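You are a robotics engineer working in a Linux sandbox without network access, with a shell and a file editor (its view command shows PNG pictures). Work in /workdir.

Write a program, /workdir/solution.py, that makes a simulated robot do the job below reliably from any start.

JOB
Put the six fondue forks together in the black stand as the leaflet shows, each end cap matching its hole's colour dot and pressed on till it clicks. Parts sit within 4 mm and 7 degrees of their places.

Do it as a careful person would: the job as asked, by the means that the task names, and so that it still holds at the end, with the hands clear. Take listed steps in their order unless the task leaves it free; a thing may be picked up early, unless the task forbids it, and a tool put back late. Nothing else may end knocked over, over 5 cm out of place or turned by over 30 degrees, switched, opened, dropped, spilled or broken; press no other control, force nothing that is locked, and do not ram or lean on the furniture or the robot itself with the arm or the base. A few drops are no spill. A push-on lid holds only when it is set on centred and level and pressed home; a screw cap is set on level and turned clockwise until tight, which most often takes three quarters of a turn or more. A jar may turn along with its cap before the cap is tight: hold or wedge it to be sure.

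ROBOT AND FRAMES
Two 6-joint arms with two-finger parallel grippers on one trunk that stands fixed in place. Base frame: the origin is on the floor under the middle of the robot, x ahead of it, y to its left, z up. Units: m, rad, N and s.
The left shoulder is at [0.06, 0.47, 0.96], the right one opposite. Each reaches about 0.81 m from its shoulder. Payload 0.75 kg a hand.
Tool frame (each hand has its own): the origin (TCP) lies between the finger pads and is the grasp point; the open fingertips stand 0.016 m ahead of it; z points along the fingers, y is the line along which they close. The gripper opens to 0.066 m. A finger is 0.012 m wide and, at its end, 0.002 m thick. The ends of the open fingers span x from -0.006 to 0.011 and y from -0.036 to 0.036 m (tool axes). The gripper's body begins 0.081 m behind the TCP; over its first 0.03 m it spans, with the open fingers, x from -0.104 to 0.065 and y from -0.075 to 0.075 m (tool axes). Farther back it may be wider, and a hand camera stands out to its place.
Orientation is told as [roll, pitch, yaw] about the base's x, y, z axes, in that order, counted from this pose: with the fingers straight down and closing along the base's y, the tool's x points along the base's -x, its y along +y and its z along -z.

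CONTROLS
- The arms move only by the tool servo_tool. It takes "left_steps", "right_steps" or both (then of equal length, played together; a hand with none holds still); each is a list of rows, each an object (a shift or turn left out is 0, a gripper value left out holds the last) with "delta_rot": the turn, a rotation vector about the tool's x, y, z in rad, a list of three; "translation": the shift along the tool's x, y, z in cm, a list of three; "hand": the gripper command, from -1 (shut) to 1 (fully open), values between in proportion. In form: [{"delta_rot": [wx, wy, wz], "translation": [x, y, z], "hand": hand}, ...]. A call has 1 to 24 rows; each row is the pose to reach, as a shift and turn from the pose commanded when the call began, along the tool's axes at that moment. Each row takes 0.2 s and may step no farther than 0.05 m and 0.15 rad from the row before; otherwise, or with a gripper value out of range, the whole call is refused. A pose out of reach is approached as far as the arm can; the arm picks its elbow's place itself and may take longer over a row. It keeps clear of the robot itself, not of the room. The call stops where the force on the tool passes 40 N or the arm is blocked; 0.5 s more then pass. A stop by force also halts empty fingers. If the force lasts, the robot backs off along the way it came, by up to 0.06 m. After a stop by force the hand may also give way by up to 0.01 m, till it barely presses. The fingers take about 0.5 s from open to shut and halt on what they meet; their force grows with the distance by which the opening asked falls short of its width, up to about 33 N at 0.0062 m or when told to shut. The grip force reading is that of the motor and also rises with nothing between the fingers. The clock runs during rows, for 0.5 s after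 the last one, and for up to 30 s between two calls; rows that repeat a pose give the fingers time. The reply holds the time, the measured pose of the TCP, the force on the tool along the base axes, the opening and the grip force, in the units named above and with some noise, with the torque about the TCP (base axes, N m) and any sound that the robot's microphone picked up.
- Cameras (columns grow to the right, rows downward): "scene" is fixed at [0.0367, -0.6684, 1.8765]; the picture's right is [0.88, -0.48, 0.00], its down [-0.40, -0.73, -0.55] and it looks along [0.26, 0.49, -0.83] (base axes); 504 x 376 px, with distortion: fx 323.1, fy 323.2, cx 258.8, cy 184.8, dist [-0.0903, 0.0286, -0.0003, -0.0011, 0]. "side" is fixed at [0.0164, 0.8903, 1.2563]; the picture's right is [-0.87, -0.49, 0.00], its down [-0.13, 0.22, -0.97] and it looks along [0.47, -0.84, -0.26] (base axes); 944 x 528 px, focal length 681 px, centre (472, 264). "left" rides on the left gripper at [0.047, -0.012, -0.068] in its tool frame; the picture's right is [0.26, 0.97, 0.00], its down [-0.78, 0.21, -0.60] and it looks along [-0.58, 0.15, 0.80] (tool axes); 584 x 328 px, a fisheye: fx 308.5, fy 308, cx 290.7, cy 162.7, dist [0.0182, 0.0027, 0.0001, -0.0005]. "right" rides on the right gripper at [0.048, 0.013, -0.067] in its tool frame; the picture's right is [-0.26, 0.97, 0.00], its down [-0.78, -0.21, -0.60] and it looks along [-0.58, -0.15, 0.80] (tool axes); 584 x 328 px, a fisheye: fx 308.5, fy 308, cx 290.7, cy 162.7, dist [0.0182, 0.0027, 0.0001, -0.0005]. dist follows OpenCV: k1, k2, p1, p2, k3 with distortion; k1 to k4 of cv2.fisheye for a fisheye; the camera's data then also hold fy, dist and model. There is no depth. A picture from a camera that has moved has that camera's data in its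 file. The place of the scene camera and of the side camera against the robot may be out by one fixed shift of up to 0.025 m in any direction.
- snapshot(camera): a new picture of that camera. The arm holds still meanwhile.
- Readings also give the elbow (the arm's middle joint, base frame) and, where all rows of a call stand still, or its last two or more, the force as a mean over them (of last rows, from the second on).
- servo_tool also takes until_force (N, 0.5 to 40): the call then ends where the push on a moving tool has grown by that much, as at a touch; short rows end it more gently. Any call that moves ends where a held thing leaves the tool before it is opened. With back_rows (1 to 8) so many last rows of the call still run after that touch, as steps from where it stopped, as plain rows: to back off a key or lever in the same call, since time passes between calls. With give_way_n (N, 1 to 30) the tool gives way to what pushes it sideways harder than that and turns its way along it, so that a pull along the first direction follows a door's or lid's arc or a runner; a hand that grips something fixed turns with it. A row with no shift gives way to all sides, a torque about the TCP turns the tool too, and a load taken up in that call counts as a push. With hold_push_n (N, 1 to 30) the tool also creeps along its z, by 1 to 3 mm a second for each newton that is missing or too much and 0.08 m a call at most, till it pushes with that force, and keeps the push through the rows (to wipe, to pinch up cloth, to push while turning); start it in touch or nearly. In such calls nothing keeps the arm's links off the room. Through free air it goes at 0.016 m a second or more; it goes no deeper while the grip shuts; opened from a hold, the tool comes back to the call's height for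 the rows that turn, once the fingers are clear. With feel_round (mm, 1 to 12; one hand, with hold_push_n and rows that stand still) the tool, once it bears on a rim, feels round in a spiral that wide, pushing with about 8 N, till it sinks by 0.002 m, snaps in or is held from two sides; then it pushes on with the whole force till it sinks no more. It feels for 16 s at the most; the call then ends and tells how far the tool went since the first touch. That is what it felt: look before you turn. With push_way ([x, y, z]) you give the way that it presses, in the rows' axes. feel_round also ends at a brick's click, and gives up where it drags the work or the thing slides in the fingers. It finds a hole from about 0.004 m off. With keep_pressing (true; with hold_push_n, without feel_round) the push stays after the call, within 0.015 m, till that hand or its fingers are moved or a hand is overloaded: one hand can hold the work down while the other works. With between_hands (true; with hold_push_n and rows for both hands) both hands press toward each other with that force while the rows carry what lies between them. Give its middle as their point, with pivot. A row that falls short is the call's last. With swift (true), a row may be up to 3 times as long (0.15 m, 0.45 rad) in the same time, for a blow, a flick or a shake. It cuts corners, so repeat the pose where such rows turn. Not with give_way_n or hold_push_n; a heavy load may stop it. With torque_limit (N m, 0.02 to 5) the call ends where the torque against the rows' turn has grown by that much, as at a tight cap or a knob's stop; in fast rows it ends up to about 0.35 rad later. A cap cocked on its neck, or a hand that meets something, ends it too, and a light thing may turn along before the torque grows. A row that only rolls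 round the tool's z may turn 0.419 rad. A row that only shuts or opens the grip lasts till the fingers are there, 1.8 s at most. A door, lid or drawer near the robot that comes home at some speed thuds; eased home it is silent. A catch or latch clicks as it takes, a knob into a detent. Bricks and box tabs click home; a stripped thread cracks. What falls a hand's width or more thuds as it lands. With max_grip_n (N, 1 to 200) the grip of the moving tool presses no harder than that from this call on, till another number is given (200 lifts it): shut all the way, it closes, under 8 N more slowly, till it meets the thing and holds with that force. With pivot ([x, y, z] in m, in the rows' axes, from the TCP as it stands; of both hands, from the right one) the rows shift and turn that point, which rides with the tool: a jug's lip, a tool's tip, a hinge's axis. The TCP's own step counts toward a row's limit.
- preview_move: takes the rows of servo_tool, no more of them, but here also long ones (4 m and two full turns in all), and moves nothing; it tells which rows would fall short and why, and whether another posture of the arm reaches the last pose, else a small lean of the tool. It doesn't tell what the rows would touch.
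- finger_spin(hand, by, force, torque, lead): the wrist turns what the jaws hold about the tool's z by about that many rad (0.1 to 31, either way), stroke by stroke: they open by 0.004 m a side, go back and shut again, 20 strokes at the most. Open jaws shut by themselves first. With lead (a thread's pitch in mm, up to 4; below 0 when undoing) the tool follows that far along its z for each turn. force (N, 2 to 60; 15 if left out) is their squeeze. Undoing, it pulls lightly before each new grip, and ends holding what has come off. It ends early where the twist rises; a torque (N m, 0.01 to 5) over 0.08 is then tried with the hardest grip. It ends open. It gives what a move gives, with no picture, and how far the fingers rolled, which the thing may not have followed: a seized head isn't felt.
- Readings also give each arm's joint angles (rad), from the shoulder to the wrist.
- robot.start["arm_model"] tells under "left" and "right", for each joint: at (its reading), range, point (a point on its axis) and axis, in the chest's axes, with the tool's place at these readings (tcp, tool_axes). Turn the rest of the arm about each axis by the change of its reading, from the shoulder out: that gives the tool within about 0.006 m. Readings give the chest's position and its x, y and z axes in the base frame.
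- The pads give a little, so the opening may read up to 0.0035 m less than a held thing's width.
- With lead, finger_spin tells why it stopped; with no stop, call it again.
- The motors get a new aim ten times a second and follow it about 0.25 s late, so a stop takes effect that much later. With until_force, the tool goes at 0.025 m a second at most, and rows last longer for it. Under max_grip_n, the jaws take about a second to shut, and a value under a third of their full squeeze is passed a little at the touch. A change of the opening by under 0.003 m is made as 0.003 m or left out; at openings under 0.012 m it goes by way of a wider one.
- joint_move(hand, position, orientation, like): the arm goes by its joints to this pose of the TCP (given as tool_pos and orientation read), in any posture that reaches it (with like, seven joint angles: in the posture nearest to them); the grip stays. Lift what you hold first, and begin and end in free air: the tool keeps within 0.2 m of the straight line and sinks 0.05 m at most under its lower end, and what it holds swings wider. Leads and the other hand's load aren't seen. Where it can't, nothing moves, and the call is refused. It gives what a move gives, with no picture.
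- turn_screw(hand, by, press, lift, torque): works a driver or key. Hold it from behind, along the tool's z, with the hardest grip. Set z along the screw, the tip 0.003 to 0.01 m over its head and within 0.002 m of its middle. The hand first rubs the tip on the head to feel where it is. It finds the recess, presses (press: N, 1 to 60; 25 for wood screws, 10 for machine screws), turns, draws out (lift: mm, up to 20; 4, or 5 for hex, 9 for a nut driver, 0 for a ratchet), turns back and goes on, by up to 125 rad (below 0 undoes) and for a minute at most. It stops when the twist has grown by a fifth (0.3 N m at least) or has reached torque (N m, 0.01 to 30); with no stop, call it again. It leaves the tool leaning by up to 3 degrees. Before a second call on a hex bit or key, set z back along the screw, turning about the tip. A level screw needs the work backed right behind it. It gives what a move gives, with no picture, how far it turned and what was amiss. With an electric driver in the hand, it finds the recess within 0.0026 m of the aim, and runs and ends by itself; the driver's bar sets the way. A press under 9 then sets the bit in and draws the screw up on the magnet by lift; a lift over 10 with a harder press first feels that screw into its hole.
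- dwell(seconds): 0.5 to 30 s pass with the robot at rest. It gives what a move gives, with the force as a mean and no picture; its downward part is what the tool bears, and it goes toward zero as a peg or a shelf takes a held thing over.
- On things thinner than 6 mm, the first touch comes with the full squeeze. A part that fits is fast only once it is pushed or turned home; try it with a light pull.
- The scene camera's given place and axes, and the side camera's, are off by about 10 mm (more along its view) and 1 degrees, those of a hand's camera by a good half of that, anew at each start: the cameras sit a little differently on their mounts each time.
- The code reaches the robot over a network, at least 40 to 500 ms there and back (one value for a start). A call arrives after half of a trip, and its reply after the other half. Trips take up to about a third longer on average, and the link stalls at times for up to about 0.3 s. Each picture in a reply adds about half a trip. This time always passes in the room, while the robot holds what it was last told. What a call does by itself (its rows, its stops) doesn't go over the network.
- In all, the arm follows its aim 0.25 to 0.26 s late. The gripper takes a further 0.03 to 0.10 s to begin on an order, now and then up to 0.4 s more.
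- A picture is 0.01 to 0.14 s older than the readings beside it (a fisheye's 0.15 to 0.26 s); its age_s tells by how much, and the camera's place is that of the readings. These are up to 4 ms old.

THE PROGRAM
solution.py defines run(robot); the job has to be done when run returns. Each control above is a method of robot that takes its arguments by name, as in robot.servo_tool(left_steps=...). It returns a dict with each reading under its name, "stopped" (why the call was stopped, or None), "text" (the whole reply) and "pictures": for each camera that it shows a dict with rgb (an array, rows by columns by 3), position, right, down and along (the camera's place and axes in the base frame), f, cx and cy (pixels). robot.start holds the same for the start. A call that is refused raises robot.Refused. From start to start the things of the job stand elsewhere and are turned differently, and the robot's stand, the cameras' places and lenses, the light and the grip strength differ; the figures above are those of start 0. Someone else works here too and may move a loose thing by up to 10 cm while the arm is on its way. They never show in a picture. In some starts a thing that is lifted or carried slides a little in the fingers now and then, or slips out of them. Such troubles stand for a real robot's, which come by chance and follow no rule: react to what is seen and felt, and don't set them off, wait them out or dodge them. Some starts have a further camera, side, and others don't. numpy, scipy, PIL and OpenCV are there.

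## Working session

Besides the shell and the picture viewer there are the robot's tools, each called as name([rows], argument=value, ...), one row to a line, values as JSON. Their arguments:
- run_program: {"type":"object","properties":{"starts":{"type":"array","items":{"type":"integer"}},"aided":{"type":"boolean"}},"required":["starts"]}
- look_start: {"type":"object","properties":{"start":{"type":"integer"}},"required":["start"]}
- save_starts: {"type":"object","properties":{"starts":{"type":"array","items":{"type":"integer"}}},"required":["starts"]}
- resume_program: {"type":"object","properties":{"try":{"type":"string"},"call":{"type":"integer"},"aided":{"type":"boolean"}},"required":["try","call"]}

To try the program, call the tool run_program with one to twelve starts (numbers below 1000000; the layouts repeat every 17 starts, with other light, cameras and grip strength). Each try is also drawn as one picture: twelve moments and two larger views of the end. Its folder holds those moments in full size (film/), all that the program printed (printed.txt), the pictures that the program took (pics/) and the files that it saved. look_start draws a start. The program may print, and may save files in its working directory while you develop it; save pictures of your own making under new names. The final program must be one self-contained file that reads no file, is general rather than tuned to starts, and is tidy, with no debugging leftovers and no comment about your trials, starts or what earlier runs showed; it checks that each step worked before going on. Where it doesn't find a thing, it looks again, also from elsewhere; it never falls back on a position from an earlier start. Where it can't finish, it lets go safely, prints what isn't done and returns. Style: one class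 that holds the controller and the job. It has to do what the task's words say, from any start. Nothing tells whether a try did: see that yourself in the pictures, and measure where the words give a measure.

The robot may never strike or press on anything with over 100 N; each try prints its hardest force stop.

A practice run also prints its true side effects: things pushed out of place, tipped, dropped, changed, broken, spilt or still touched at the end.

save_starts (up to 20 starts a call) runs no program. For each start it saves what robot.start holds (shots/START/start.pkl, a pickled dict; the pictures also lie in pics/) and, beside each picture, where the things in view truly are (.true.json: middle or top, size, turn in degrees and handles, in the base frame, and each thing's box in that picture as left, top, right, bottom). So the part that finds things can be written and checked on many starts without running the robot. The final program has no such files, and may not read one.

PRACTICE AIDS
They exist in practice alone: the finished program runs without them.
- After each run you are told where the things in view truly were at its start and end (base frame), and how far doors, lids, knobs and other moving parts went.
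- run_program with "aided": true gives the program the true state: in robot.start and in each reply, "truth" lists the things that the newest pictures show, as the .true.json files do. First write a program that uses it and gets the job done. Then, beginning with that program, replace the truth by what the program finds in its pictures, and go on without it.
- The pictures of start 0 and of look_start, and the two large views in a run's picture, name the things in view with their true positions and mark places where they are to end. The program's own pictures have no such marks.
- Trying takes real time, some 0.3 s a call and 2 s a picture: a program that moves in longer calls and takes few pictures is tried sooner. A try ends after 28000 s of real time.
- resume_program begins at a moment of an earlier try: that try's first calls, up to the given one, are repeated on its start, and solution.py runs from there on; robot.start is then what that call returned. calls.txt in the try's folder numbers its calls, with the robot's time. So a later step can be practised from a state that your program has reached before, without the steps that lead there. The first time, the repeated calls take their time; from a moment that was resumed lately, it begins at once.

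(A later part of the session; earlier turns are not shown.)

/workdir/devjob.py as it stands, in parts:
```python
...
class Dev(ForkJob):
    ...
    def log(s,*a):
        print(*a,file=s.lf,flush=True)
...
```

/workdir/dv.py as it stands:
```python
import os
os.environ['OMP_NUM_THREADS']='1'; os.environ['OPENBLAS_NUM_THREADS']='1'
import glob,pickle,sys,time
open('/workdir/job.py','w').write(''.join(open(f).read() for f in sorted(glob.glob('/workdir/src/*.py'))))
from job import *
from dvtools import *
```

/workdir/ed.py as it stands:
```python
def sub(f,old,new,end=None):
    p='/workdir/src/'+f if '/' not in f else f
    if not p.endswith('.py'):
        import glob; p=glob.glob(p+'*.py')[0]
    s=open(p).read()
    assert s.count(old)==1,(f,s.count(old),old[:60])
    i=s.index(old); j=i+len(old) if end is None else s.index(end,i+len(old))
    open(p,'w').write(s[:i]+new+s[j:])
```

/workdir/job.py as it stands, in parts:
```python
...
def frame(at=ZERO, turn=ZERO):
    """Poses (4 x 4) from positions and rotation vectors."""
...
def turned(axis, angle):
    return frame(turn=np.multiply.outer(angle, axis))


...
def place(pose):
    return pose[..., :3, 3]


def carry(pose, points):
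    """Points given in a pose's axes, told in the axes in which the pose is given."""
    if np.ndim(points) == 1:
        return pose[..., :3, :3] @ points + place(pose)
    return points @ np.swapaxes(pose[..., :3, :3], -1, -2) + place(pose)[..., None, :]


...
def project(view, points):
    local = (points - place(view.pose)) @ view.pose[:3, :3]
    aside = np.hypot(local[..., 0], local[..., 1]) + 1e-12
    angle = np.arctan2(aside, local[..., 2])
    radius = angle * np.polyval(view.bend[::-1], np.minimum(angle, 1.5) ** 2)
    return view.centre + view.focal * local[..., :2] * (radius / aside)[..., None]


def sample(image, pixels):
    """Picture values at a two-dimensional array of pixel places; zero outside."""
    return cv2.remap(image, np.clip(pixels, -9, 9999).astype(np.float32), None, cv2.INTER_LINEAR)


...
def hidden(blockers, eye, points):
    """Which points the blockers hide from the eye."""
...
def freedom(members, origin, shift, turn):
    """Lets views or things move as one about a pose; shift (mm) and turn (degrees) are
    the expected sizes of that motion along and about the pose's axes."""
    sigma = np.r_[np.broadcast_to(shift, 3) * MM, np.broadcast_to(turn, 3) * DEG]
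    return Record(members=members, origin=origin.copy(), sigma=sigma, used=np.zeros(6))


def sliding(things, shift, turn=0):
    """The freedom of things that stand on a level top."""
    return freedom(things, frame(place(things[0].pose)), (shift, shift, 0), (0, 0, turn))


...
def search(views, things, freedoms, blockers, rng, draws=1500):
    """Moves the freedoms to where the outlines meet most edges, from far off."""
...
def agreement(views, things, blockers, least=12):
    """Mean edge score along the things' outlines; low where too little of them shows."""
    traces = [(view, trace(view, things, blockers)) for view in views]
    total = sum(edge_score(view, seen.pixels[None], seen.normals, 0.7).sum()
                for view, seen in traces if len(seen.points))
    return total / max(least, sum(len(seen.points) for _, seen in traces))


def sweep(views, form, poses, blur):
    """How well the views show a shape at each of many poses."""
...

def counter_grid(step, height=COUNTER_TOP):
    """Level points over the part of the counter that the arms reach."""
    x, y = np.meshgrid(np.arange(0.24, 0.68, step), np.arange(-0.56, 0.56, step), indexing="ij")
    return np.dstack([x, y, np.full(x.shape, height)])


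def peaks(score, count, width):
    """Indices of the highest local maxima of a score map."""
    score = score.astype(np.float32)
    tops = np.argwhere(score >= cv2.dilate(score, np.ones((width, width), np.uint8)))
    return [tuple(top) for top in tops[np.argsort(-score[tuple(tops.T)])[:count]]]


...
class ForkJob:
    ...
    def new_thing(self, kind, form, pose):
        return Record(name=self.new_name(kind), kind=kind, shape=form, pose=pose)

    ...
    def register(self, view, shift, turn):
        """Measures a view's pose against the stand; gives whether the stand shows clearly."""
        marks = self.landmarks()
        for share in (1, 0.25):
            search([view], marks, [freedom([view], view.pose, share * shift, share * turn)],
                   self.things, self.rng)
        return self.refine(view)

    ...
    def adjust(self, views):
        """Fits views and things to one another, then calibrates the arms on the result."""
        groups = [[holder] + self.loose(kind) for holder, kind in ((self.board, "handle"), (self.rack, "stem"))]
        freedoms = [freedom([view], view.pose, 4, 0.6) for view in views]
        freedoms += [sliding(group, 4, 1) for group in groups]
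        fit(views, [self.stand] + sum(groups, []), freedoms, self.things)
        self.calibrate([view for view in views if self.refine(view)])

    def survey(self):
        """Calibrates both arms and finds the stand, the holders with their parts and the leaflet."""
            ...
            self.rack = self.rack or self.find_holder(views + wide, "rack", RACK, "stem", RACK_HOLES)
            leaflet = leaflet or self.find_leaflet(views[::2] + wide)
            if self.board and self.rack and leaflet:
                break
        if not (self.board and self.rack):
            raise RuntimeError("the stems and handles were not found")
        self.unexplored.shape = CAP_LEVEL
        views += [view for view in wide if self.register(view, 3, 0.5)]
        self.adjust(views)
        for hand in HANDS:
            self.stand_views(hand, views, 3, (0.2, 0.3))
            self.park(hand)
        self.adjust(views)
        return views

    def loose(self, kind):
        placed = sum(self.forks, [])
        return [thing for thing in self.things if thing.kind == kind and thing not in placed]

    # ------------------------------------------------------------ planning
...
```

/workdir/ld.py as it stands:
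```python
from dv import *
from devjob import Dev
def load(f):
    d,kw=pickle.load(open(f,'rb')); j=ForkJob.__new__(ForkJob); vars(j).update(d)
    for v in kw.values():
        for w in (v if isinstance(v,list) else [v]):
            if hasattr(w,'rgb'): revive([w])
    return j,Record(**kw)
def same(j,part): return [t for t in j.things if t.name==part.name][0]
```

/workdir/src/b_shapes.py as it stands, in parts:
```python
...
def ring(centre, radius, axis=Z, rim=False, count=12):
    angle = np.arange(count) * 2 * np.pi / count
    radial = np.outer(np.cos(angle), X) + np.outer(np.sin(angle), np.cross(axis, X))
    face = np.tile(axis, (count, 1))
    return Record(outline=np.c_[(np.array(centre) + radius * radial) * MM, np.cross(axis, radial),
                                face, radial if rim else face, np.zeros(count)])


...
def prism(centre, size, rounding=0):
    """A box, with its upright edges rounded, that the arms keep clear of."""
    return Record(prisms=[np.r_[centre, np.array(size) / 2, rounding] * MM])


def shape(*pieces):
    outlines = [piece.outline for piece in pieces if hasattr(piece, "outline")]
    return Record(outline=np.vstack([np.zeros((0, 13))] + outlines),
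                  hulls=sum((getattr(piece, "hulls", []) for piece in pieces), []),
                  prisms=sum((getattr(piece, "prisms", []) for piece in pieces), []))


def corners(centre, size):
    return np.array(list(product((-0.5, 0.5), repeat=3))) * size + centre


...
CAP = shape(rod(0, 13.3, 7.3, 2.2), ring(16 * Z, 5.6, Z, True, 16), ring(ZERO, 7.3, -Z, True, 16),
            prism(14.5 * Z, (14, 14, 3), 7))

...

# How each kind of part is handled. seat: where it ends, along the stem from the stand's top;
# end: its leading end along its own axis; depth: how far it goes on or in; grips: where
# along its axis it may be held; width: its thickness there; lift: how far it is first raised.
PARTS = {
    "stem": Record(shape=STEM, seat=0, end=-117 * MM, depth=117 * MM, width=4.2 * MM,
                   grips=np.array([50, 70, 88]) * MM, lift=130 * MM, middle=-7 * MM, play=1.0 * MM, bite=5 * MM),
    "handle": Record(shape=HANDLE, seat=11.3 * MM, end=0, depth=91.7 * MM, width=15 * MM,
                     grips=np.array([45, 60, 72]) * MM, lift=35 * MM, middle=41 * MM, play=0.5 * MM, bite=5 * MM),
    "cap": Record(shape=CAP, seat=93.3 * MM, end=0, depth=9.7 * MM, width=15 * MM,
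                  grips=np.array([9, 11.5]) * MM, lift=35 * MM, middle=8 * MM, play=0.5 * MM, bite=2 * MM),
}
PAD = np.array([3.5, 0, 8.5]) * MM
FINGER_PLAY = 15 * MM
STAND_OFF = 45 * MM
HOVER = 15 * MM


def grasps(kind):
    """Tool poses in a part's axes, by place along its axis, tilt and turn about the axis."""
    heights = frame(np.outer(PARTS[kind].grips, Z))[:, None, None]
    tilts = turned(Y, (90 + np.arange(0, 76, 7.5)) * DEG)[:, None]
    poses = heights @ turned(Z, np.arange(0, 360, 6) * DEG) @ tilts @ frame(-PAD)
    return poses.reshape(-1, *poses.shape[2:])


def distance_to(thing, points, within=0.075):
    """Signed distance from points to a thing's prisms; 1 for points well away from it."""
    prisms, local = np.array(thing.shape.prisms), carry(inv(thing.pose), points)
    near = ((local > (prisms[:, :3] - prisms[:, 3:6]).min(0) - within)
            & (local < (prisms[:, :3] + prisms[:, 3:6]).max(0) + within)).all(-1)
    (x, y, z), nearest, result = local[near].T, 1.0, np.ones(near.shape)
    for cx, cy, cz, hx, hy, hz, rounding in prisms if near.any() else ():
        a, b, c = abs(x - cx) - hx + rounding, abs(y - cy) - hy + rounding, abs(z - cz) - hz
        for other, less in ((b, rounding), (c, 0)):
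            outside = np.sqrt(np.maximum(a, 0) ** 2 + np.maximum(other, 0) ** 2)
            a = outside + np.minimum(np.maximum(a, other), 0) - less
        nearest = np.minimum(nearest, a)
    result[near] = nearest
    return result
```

View /workdir/t.jpg

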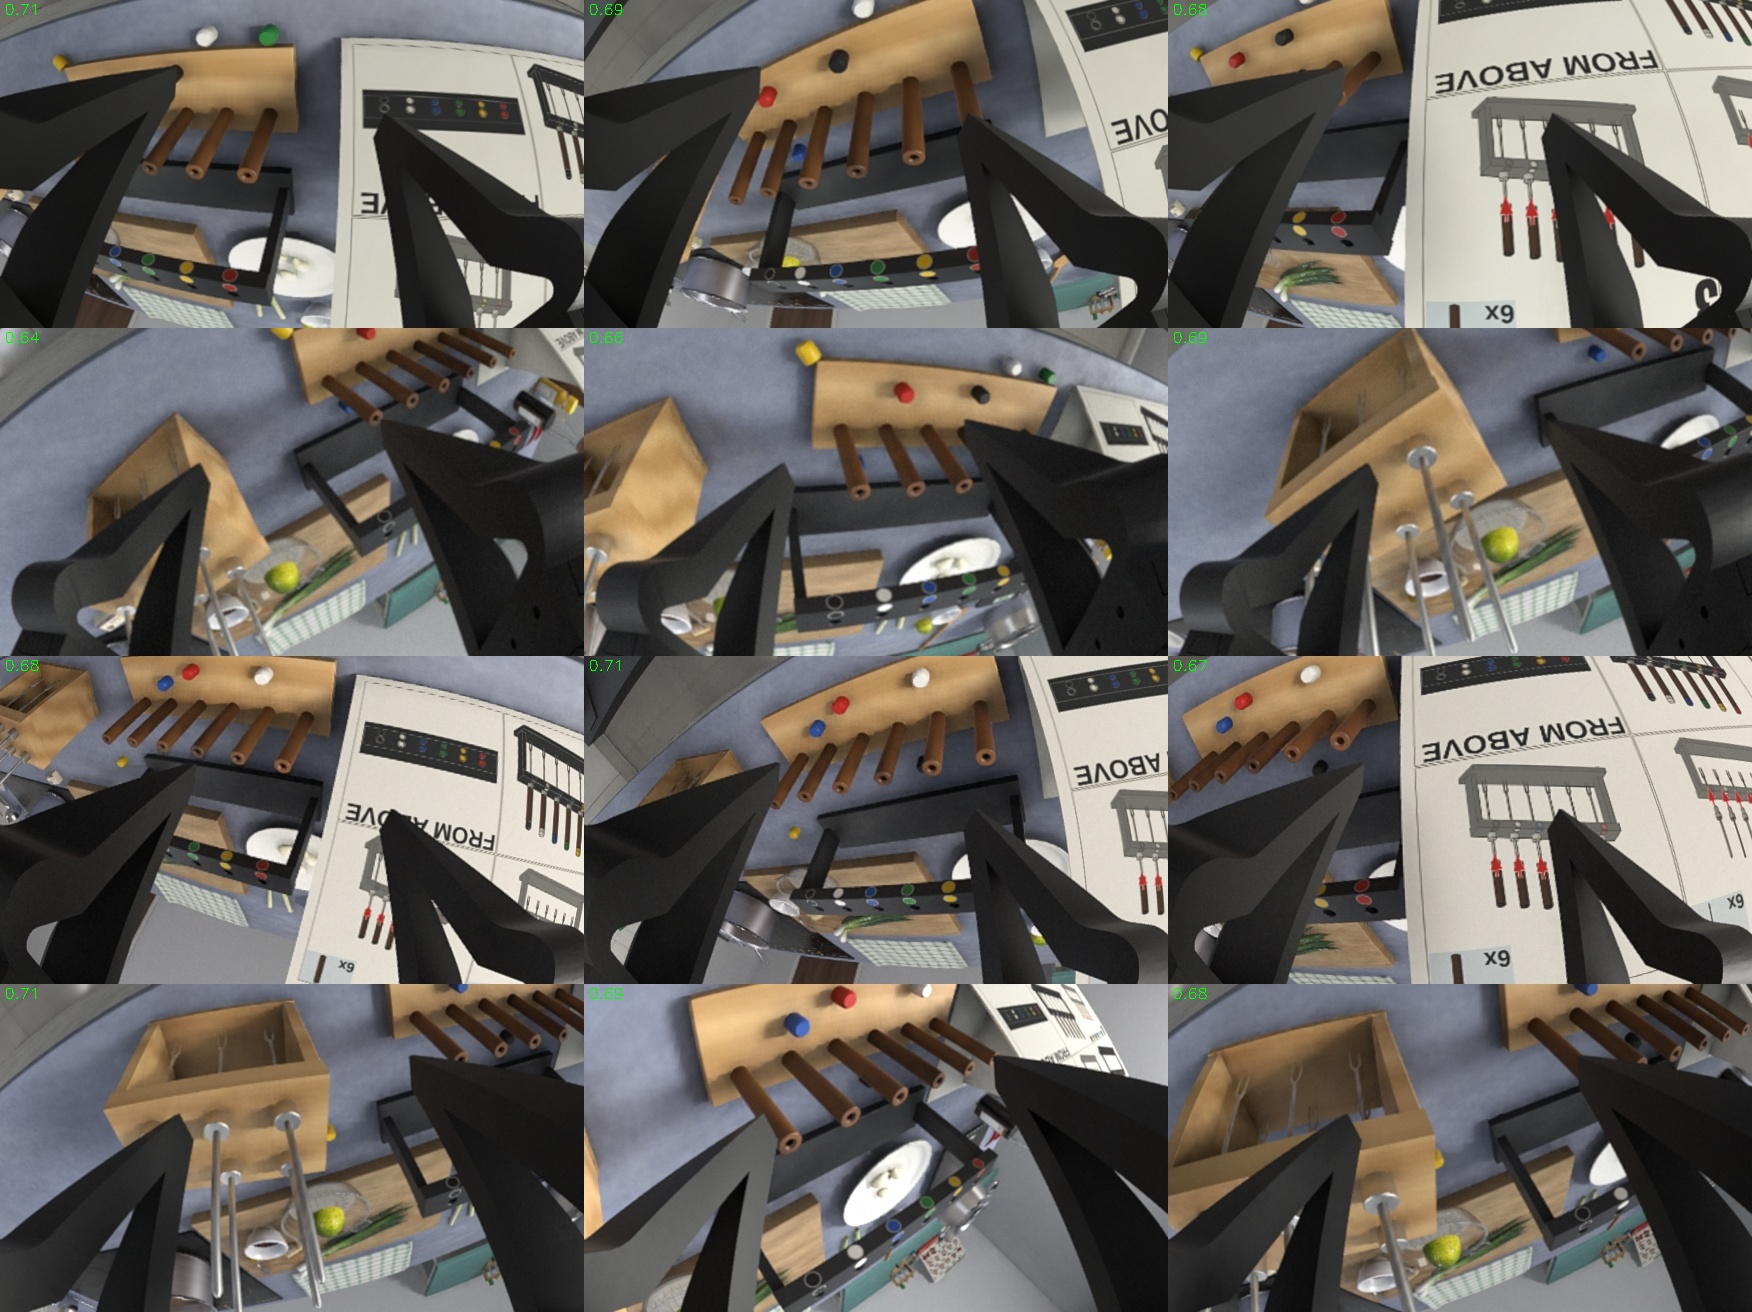

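```bash
cd /workdir && cat > an4.py <<'E'
from ld import *
def tint(views,points,blockers):
    cols=[]
    for v in views:
        px=project(v,points)[None]; ok=(sample(v.free,px)[0]>0)&~hidden(blockers+v.other_hand,place(v.pose),points)
        if ok.mean()>.6: cols.append(np.median(sample(v.rgb,px)[0][ok],0))
    return np.median(cols,0) if cols else np.zeros(3)
def feat(c): return np.r_[(c[0]-c[1])/(c.max()+25),((c[0]+c[1])/2-c[2])/(c.max()+25),np.log(c.max()+25)]
for k in (0,3,6,7,9,13):
    j,s=load('runs/013_start%d/survey.pkl'%k)
    for nm,D,ax in (('top',STAND_DOTS,Z),('front',STAND_FRONT_DOTS,-Y)):
        print(k,nm,*[feat(tint(s.views,carry(j.stand.pose,ring(d+ax*.5,3,ax,count=6).outline[:,:3]),j.things)) for d in D])
    j,a=load('runs/013_start%d/capviews.pkl'%k); V=a.views
    for v in V: j.register(v,3,.5)
    t=time.time()
    grid=counter_grid(3*MM); grid[distance_to(j.board,grid+6*MM*Z)<0,2]+=12*MM
    sc=sweep(V,CAP,frame(grid),1.5); out=[]
    for top in peaks(sc,25,7):
        p=j.new_thing('cap',CAP,frame(grid[top])); f=sliding([p],2); search(V,[p],[f],j.things,j.rng,200); fit(V,[p],[f],j.things)
        q=agreement(V,[p],j.things,30); c=tint(V,carry(p.pose,np.array([(x,y,z) for x in (-3,3) for y in (-3,3) for z in (6,11)])*MM),j.things)
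        out.append((q,sc[top],place(p.pose)*1000,feat(c)))
    for o in sorted(out,key=lambda o:-o[0])[:9]: print('   q %.2f s %.2f'%o[:2],o[2].round(),o[3])
    print('  t %.1f'%(time.time()-t))
E
python3 an4.py
```

```text
0 top [0.34 0.16 5.11] [0.14 0.38 5.5 ] [-0.29  0.13  5.2 ] [-0.05 -0.29  5.29] [0.01 0.02 5.59] [0.01 0.   4.79]
0 front [0.55 0.31 4.89] [0.21 0.59 5.25] [-0.37  0.18  4.73] [-0.13 -0.41  4.86] [0.03 0.04 5.29] [0.1  0.09 4.21]
   q 0.89 s 0.39 [391. -92. 912.] [0.   0.   3.22]
   q 0.88 s 0.34 [389. -50. 912.] [0.   0.   3.22]
   q 0.83 s 0.37 [384.  34. 912.] [0.   0.   3.22]
   q 0.76 s 0.39 [387.  -8. 912.] [0.   0.   3.22]
   q 0.76 s 0.27 [382.  76. 912.] [0.   0.   3.22]
   q 0.70 s 0.30 [314. 187. 900.] [-0.49  0.2   5.39]
   q 0.69 s 0.50 [344. -94. 912.] [0.17 0.66 5.37]
   q 0.68 s 0.47 [336.  74. 912.] [0.   0.   5.63]
   q 0.67 s 0.26 [380. 118. 912.] [0.   0.   3.22]
  t 6.0
3 top [0.4  0.22 5.32] [0.08 0.38 5.51] [-0.24  0.13  5.16] [-0.07 -0.27  5.22] [0.02 0.03 5.57] [0.03 0.02 4.71]
3 front [0.59 0.33 5.02] [0.22 0.61 5.26] [-0.35  0.2   4.69] [-0.14 -0.4   4.8 ] [0.07 0.09 5.29] [0.1  0.1  4.13]
   q 0.88 s 0.30 [380.  90. 912.] [0.   0.   3.22]
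   q 0.88 s 0.29 [386.   6. 912.] [0.   0.   3.22]
   q 0.87 s 0.29 [388. -36. 912.] [0.   0.   3.22]
   q 0.85 s 0.28 [383.  48. 912.] [0.   0.   3.22]
   q 0.80 s 0.26 [377. 132. 912.] [0.   0.   3.22]
   q 0.76 s 0.32 [375. 174. 912.] [0.   0.   3.22]
   q 0.75 s 0.56 [339.   3. 912.] [-0.12 -0.4   4.96]
   q 0.72 s 0.28 [337. 258. 900.] [-0.46  0.19  5.21]
   q 0.69 s 0.50 [337.  45. 912.] [0.69 0.38 5.47]
  t 6.2
6 top [0.32 0.16 5.05] [0.12 0.38 5.32] [-0.26  0.1   5.05] [-0.11 -0.32  5.17] [0.01 0.02 5.54] [-0.   -0.03  4.61]
6 front [0.5  0.27 4.71] [0.17 0.57 4.98] [-0.38  0.17  4.61] [-0.16 -0.44  4.78] [0.03 0.06 5.21] [0.07 0.04 4.04]
   q 0.90 s 0.40 [436. 111. 912.] [0.   0.   3.22]
   q 0.86 s 0.37 [435.  69. 912.] [0.   0.   3.22]
   q 0.86 s 0.36 [438. 153. 912.] [0.   0.   3.22]
   q 0.81 s 0.32 [439. 195. 912.] [0.   0.   3.22]
   q 0.79 s 0.33 [442. 279. 912.] [0.   0.   3.22]
   q 0.74 s 0.29 [440. 237. 912.] [0.   0.   3.22]
   q 0.73 s 0.49 [394. 238. 912.] [0.02 0.04 5.56]
   q 0.72 s 0.65 [405. 115. 912.] [-0.17 -0.45  5.05]
   q 0.69 s 0.52 [391. 154. 912.] [0.66 0.36 5.31]
  t 6.4
7 top [0.33 0.17 5.31] [0.09 0.34 5.49] [-0.2   0.09  5.19] [-0.07 -0.28  5.31] [0.02 0.02 5.52] [0.02 0.01 4.8 ]
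7 front [0.55 0.3  4.94] [0.2  0.59 5.22] [-0.37  0.16  4.73] [-0.13 -0.44  4.9 ] [0.05 0.06 5.33] [0.08 0.03 4.11]
   q 0.87 s 0.37 [387.  74. 912.] [0.   0.   3.22]
   q 0.87 s 0.39 [390. -10. 912.] [0.   0.   3.22]
   q 0.86 s 0.36 [385. 116. 912.] [0.   0.   3.22]
   q 0.84 s 0.36 [382. 200. 912.] [0.   0.   3.22]
   q 0.83 s 0.33 [389.  32. 912.] [0.   0.   3.22]
   q 0.73 s 0.30 [383. 158. 912.] [0.   0.   3.22]
   q 0.72 s 0.54 [340.  72. 912.] [0.62 0.34 5.19]
   q 0.71 s 0.41 [330. 232. 900.] [-0.48  0.17  5.16]
   q 0.70 s 0.49 [341. 170. 912.] [0.03 0.04 5.57]
  t 6.1
9 top [0.38 0.2  5.31] [0.06 0.36 5.49] [-0.18  0.07  5.2 ] [-0.05 -0.25  5.29] [0.02 0.03 5.55] [0.05 0.04 4.91]
9 front [0.57 0.32 4.98] [0.19 0.57 5.18] [-0.34  0.16  4.67] [-0.11 -0.39  4.81] [0.04 0.05 5.24] [0.05 0.02 4.11]
   q 0.89 s 0.34 [397. -90. 912.] [0.   0.   3.22]
   q 0.89 s 0.36 [396.  -6. 912.] [0.   0.   3.22]
   q 0.88 s 0.37 [397. -48. 912.] [0.   0.   3.22]
   q 0.82 s 0.32 [395. 120. 912.] [0.   0.   3.22]
   q 0.82 s 0.31 [396.  36. 912.] [0.   0.   3.22]
   q 0.74 s 0.57 [ 408. -148.  900.] [0.21 0.61 5.17]
   q 0.74 s 0.28 [396.  78. 912.] [0.   0.   3.22]
   q 0.73 s 0.43 [350.  -6. 912.] [0.61 0.35 5.05]
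   q 0.72 s 0.52 [351. -48. 912.] [-0.15 -0.44  4.94]
  t 5.9
13 top [0.32 0.16 5.15] [0.11 0.41 5.42] [-0.24  0.09  5.09] [-0.1  -0.25  5.18] [0.   0.01 5.46] [-0.02 -0.01  4.77]
13 front [0.56 0.31 4.82] [0.17 0.59 5.12] [-0.37  0.17  4.64] [-0.14 -0.4   4.79] [0.02 0.05 5.25] [0.03 0.06 4.09]
   q 0.84 s 0.34 [ 402. -159.  912.] [0.   0.   3.22]
   q 0.84 s 0.35 [ 402. -117.  912.] [0.   0.   3.22]
   q 0.83 s 0.41 [403.   9. 912.] [0.   0.   3.22]
   q 0.83 s 0.34 [ 402. -201.  912.] [0.   0.   3.22]
   q 0.79 s 0.35 [402. -75. 912.] [0.   0.   3.22]
   q 0.74 s 0.27 [403. -33. 912.] [0.   0.   3.22]
   q 0.72 s 0.50 [326. -39. 900.] [0.01 0.04 5.5 ]
   q 0.70 s 0.52 [356. -75. 912.] [0.02 0.02 4.2 ]
   q 0.67 s 0.52 [ 359. -152.  912.] [0.61 0.34 5.13]
  t 5.8
```

```bash
cd /workdir && python3 - <<'E'
from ed import sub
sub('b_','''# How each kind of part is handled.''','''# How each kind of part is handled. seat: where it ends, along the stem from the stand's top;
# end, middle: its leading end and its middle along its own axis; depth: how far it goes on
# or in; bite: from how far on it counts as entered; play: how far off centre it may start;
# grips: where along its axis it may be held, the last one with the very fingertips;
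# width: its thickness there; lift: how far it is first raised; turns: directions tried for it lying.
PARTS = {
    "stem": Record(shape=STEM, seat=0, end=-117 * MM, middle=-7 * MM, depth=117 * MM, bite=5 * MM,
                   play=1 * MM, grips=np.array([50, 70, 88, 40]) * MM, width=4.2 * MM,
                   lift=130 * MM, turns=72),
    "handle": Record(shape=HANDLE, seat=11.3 * MM, end=0, middle=41 * MM, depth=91.7 * MM, bite=5 * MM,
                     play=0.6 * MM, grips=np.array([45, 60, 72, 50]) * MM, width=15 * MM,
                     lift=35 * MM, turns=36),
    "cap": Record(shape=CAP, seat=94.3 * MM, end=0, middle=8 * MM, depth=8.7 * MM, bite=3 * MM,
                  play=0.6 * MM, grips=np.array([9, 11.5, 8]) * MM, width=15 * MM,
                  lift=35 * MM, turns=12),
}
PAD = np.array([3.5, 0, 8.5]) * MM
FINGERTIP = np.array([9, 0, 14.7]) * MM
TIP_GRIP = 4 * MM
FINGER_PLAY = 15 * MM
STAND_OFF = 45 * MM
HOVER = 15 * MM
TILTS = np.arange(0, 76, 7.5) * DEG


def grasps(kind):
    """Tool poses in a part's axes, by place along its axis and tilt, and by turn about the axis."""
    heights = frame(np.outer(PARTS[kind].grips, Z))[:, None, None]
    poses = heights @ turned(Z, np.arange(0, 360, 6) * DEG) @ turned(Y, np.pi / 2 + TILTS)[:, None] @ frame(-PAD)
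    poses[-1] = poses[-1] @ frame(-TIP_GRIP * Z)
    return poses.reshape(-1, *poses.shape[2:])


def stances(kind):
    """How a part may rest over a point of a level top: upright first, then lying."""
    yaws = np.arange(PARTS[kind].turns) * 2 * np.pi / PARTS[kind].turns
    lying = frame(7.3 * MM * Z, np.outer(yaws, Z)) @ turned(Y, np.pi / 2) @ frame(-PARTS[kind].middle * Z)
    return lying if kind == "stem" else np.r_[[frame()], lying]


def middle_of(part):
    return carry(part.pose, PARTS[part.kind].middle * Z)


def is_lying(part):
    return abs(part.pose[2, 2]) < 0.7


''',end='def distance_to')
sub('b_','''            prism(14.5 * Z, (14, 14, 3), 7))''','''            ring(ZERO, 3.6, -Z, count=8), prism(14.5 * Z, (14, 14, 3), 7))''')
sub('c_','''def counter_grid(step''','''def tint(views, points, blockers):
    """The colour round some points as two contrasts and a brightness; None if no view shows them."""
    colours = []
    for view in views:
        pixels = project(view, points)[None]
        shown = (sample(view.free, pixels)[0] > 0) & ~hidden(blockers + view.other_hand, place(view.pose), points)
        if shown.mean() > 0.6:
            colours.append(np.median(sample(view.rgb, pixels)[0, shown], 0))
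    if not colours:
        return None
    red, green, blue = np.median(colours, 0)
    level = max(red, green, blue) + 25
    return np.array([(red - green) / level, ((red + green) / 2 - blue) / level, 0.3 * np.log(level)])


def counter_grid(step''')
sub('f_','''        self.adjust(views)
        return views
''','''        self.adjust(views)
        self.dots = [tint(views, carry(self.stand.pose, ring(dot - Y, 3, Y).outline[:, :3]), self.things)
                     for dot in STAND_FRONT_DOTS]
        if any(dot is None for dot in self.dots):
            raise RuntimeError("the colour dots were not seen")
        return views
''')
sub('f_','''    def loose(self, kind):''','''    # ------------------------------------------------------------ finding loose parts

    def loose(self, kind):
        placed = sum(self.forks, [])
        return [thing for thing in self.things if thing.kind == kind and thing not in placed]

    def open_holes(self, kind):
        """The holes whose fork takes a part of this kind next."""
        return [hole for hole, fork in enumerate(self.forks) if len(fork) == list(PARTS).index(kind)]

    def ground(self, points):
        """The points moved onto the board or the counter, and their room from other things there."""
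        points = points * (1, 1, 0) + COUNTER_TOP * Z
        for holder in (self.board, self.stand):
            _, _, middle, _, _, half, _ = holder.shape.prisms[0]
            points[distance_to(holder, points + 5 * MM * Z) < 0, 2] = COUNTER_TOP + middle + half
        others = [thing for thing in self.things[2:] if thing is not self.board]
        return points, np.min([distance_to(thing, points + 16 * MM * Z) for thing in others], 0)

    def resting(self, part, shift):
        """The freedom of a part at rest."""
        if is_lying(part):
            return freedom([part], frame(middle_of(part)), (shift, shift, 1.5), (2, 2, 8))
        return sliding([part], shift)

    def detect(self, views, kind, centre, reach, upright):
        """Parts that the views may show at rest within reach of a centre, the clearest first."""
        form, ways = PARTS[kind].shape, stances(kind)[:1 if upright else None]
        grid, room = self.ground(counter_grid(5 * MM))
        near = (norm(grid - centre, axis=2) < reach) & (room > 2 * MM)
        score = np.zeros(near.shape)
        for way in ways:
            score[near] = np.maximum(score[near], sweep(views, form, frame(grid[near]) @ way, 2))
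        around = np.array(list(product(range(-6, 7, 2), range(-6, 7, 2), [0]))) * MM
        poses = []
        for top in peaks(score, 20, 5):
            close = frame(self.ground(grid[top] + around)[0])[:, None] @ stances(kind)
            scores = sweep(views, form, close, 1)
            poses += [close[scores[:, way].argmax(), way] for way in np.argsort(-scores.max(0))[:3]]
        return poses

    def identify(self, views, kind, poses):
        """Of likely poses, the parts that are truly there, each with its quality."""
        parts, kept = [self.new_thing(kind, PARTS[kind].shape, pose) for pose in poses], []
        for part in parts:
            free = self.resting(part, 2)
            search(views, [part], [free], self.things, self.rng, 200)
            fit(views, [part], [free], self.things)
            part.quality = agreement(views, [part], self.things + [part], len(part.shape.outline) * 0.6)
            part.quality -= 0.04 * is_lying(part)
        for part in sorted(parts, key=lambda part: -part.quality):
            axis = carry(part.pose, np.outer(np.linspace(-1, 1, 21), Z) * (PARTS[kind].middle - PARTS[kind].end)
                         + PARTS[kind].middle * Z)
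            if part.quality > 0.36 and all(distance_to(other, axis).min() > 3 * MM for other in kept):
                kept.append(part)
        return kept

    def cap_tint(self, views, cap):
        return tint(views, carry(cap.pose, corners(8 * Z, (6, 6, 6)) * MM), [t for t in self.things if t is not cap])

    def match_caps(self, views, caps):
        """The caps that match the dots of the open holes, each marked with its hole."""
        holes = self.open_holes("cap")
        tints = [(cap, self.cap_tint(views, cap)) for cap in caps]
        tints = [(cap, colour) for cap, colour in tints if colour is not None]
        costs = np.array([[norm(colour - dot) for dot in self.dots] for _, colour in tints]).reshape(-1, 6)
        costs[(costs > 0.3) | (costs > costs.min(1, keepdims=True))] = 9
        qualities = np.array([cap.quality for cap, _ in tints])
        matched = []
        for row, column in zip(*linear_sum_assignment(costs[:, holes] - qualities[:, None])):
            if costs[row, holes[column]] < 9:
                tints[row][0].hole = holes[column]
                matched.append(tints[row][0])
        return matched
''',end='        return [thing for thing in self.things if thing.kind == kind and thing not in placed]\n')
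sub('f_','''        return matched
        return [thing for thing in self.things if thing.kind == kind and thing not in placed]
''','''        return matched
''')
E
cat > an5.py <<'E'
from ld import *
ims=[]
for k in (0,3,6,7,9,13):
    j,s=load('runs/013_start%d/survey.pkl'%k)
    dots=[tint(s.views, carry(j.stand.pose, ring(dot - Y, 3, Y).outline[:, :3]), j.things) for dot in STAND_FRONT_DOTS]
    j,a=load('runs/013_start%d/capviews.pkl'%k); V=a.views; j.dots=dots; j.open_holes=lambda k:list(range(6))
    for v in V: j.register(v,3,.5)
    for up in (True,False)[:1+(k==13)]:
        t=time.time(); P=j.detect(V,'cap',carry(j.stand.pose,-.12*Y),.36,up); t1=time.time()-t; C=j.identify(V,'cap',P); M=j.match_caps(V,C)
        print(k,up,'t %.1f %.1f'%(t1,time.time()-t))
        for c in C:
            col=j.cap_tint(V,c); print('   q %.2f'%c.quality,(middle_of(c)*1000).round(),'lying' if is_lying(c) else '',getattr(c,'hole','-'),None if col is None else np.array([norm(col-d) for d in dots]), c.pose[:3,2] if is_lying(c) else '')
E
python3 an5.py
```

```text
0 True t 2.6 8.6
   q 0.70 [314. 187. 908.]  2 [1.05 0.81 0.23 0.72 0.54 0.69] 
   q 0.69 [344. -94. 920.]  1 [0.53 0.08 0.75 1.12 0.63 0.67] 
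   q 0.68 [336.  74. 920.]  4 [0.67 0.64 0.48 0.49 0.11 0.45] 
   q 0.67 [340. -10. 920.]  0 [0.23 0.51 1.07 1.13 0.72 0.75] 
   q 0.63 [438. -40. 908.]  3 [0.95 1.03 0.61 0.07 0.47 0.52] 
   q 0.62 [352.  20. 920.]  5 [0.56 0.6  0.46 0.52 0.24 0.1 ] 
   q 0.47 [392. -91. 919.] lying - None [0.86 0.51 0.01]
   q 0.41 [398. -41. 920.]  - [0.42 0.31 0.56 0.77 0.28 0.4 ] 
   q 0.41 [427. -14. 908.]  - [0.7  0.72 0.48 0.36 0.14 0.39] 
   q 0.39 [360. 152. 906.] lying - [0.67 0.72 0.45 0.38 0.24 0.21] [-0.11 -0.99  0.  ]
3 True t 2.2 8.1
   q 0.75 [339.   3. 920.]  3 [1.01 1.06 0.65 0.04 0.53 0.59] 
   q 0.72 [337. 257. 908.]  2 [1.06 0.8  0.19 0.69 0.54 0.65] 
   q 0.69 [337.  45. 920.]  0 [0.16 0.52 1.07 1.14 0.67 0.75] 
   q 0.68 [331. 129. 920.]  4 [0.67 0.61 0.49 0.53 0.13 0.46] 
   q 0.60 [333. -26. 920.]  1 [0.5  0.03 0.73 1.09 0.55 0.64] 
   q 0.44 [330. -58. 916.] lying - [0.41 0.32 0.59 0.78 0.24 0.42] [-0.99 -0.1  -0.01]
   q 0.43 [393.  62. 918.] lying - [0.4  0.3  0.58 0.79 0.26 0.39] [ 0.53  0.85 -0.  ]
   q 0.40 [426. -19. 908.]  - [0.72 0.73 0.49 0.36 0.19 0.38] 
   q 0.40 [397.  15. 920.]  - [0.41 0.33 0.56 0.76 0.23 0.36] 
6 True t 3.0 8.8
   q 0.73 [394. 238. 920.]  4 [0.6  0.57 0.51 0.56 0.11 0.46] 
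   q 0.72 [405. 115. 920.]  3 [1.   1.08 0.68 0.09 0.56 0.62] 
   q 0.69 [391. 154. 920.]  0 [0.25 0.54 1.08 1.16 0.7  0.78] 
   q 0.56 [494. 200. 906.] lying 5 [0.63 0.69 0.52 0.57 0.45 0.11] [-0.65 -0.76  0.  ]
   q 0.55 [557. -49. 908.]  1 [0.49 0.1  0.74 1.1  0.56 0.69] 
   q 0.41 [437. 111. 920.] lying - None [0.64 0.76 0.01]
7 True t 2.3 7.0
   q 0.72 [340.  72. 920.]  0 [0.11 0.49 1.03 1.09 0.65 0.71] 
   q 0.71 [330. 232. 908.]  2 [1.04 0.79 0.16 0.7  0.54 0.65] 
   q 0.70 [341. 170. 920.]  4 [0.61 0.58 0.49 0.54 0.07 0.44] 
   q 0.67 [361.  -5. 920.]  3 [1.02 1.09 0.65 0.02 0.55 0.59] 
   q 0.58 [500. -87. 908.]  1 [0.44 0.06 0.68 1.02 0.51 0.58] 
   q 0.43 [440. 119. 908.]  5 [0.72 0.76 0.49 0.5  0.43 0.12] 
9 True t 2.3 8.1
   q 0.74 [ 408. -148.  908.]  1 [0.47 0.05 0.72 1.06 0.59 0.69] 
   q 0.73 [350.  -6. 920.]  0 [0.06 0.48 0.97 1.04 0.65 0.71] 
   q 0.72 [351. -48. 920.]  3 [1.04 1.07 0.64 0.07 0.53 0.56] 
   q 0.69 [304. 149. 908.]  2 [1.02 0.75 0.13 0.65 0.51 0.56] 
   q 0.69 [350.  36. 920.]  5 [0.56 0.57 0.47 0.56 0.32 0.09] 
   q 0.66 [349.  78. 920.]  4 [0.59 0.53 0.46 0.51 0.05 0.39] 
   q 0.45 [409. -40. 918.] lying - [0.44 0.38 0.49 0.65 0.19 0.34] [0.8  0.6  0.01]
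   q 0.41 [409. 201. 907.] lying - [0.63 0.58 0.38 0.44 0.08 0.27] [ 0.02 -1.   -0.01]
13 True t 2.4 7.6
   q 0.72 [326. -39. 908.]  4 [0.65 0.58 0.47 0.51 0.08 0.43] 
   q 0.70 [356. -75. 920.]  5 [0.63 0.64 0.44 0.49 0.31 0.05] 
   q 0.67 [ 359. -151.  920.]  0 [0.11 0.49 1.   1.06 0.66 0.72] 
   q 0.65 [329.  15. 908.]  2 [1.01 0.76 0.09 0.64 0.5  0.53] 
   q 0.60 [ 446. -180.  908.]  3 [1.04 1.08 0.65 0.04 0.54 0.56] 
   q 0.56 [ 331. -232.  908.] lying 1 [0.54 0.08 0.73 1.09 0.6  0.71] [0.81 0.58 0.04]
   q 0.36 [ 413. -149.  920.]  - [0.46 0.39 0.48 0.67 0.23 0.29] 
13 False t 13.2 18.4
   q 0.71 [326. -39. 908.]  4 [0.65 0.58 0.47 0.51 0.08 0.43] 
   q 0.70 [356. -75. 920.]  5 [0.63 0.64 0.44 0.49 0.31 0.05] 
   q 0.67 [ 359. -152.  920.]  0 [0.11 0.49 1.   1.06 0.65 0.72] 
   q 0.65 [329.  15. 908.]  2 [1.01 0.76 0.09 0.64 0.5  0.53] 
   q 0.60 [ 446. -180.  908.]  3 [1.04 1.09 0.65 0.04 0.54 0.56] 
   q 0.56 [ 331. -232.  908.] lying 1 [0.54 0.08 0.73 1.09 0.6  0.71] [0.8  0.6  0.04]
```

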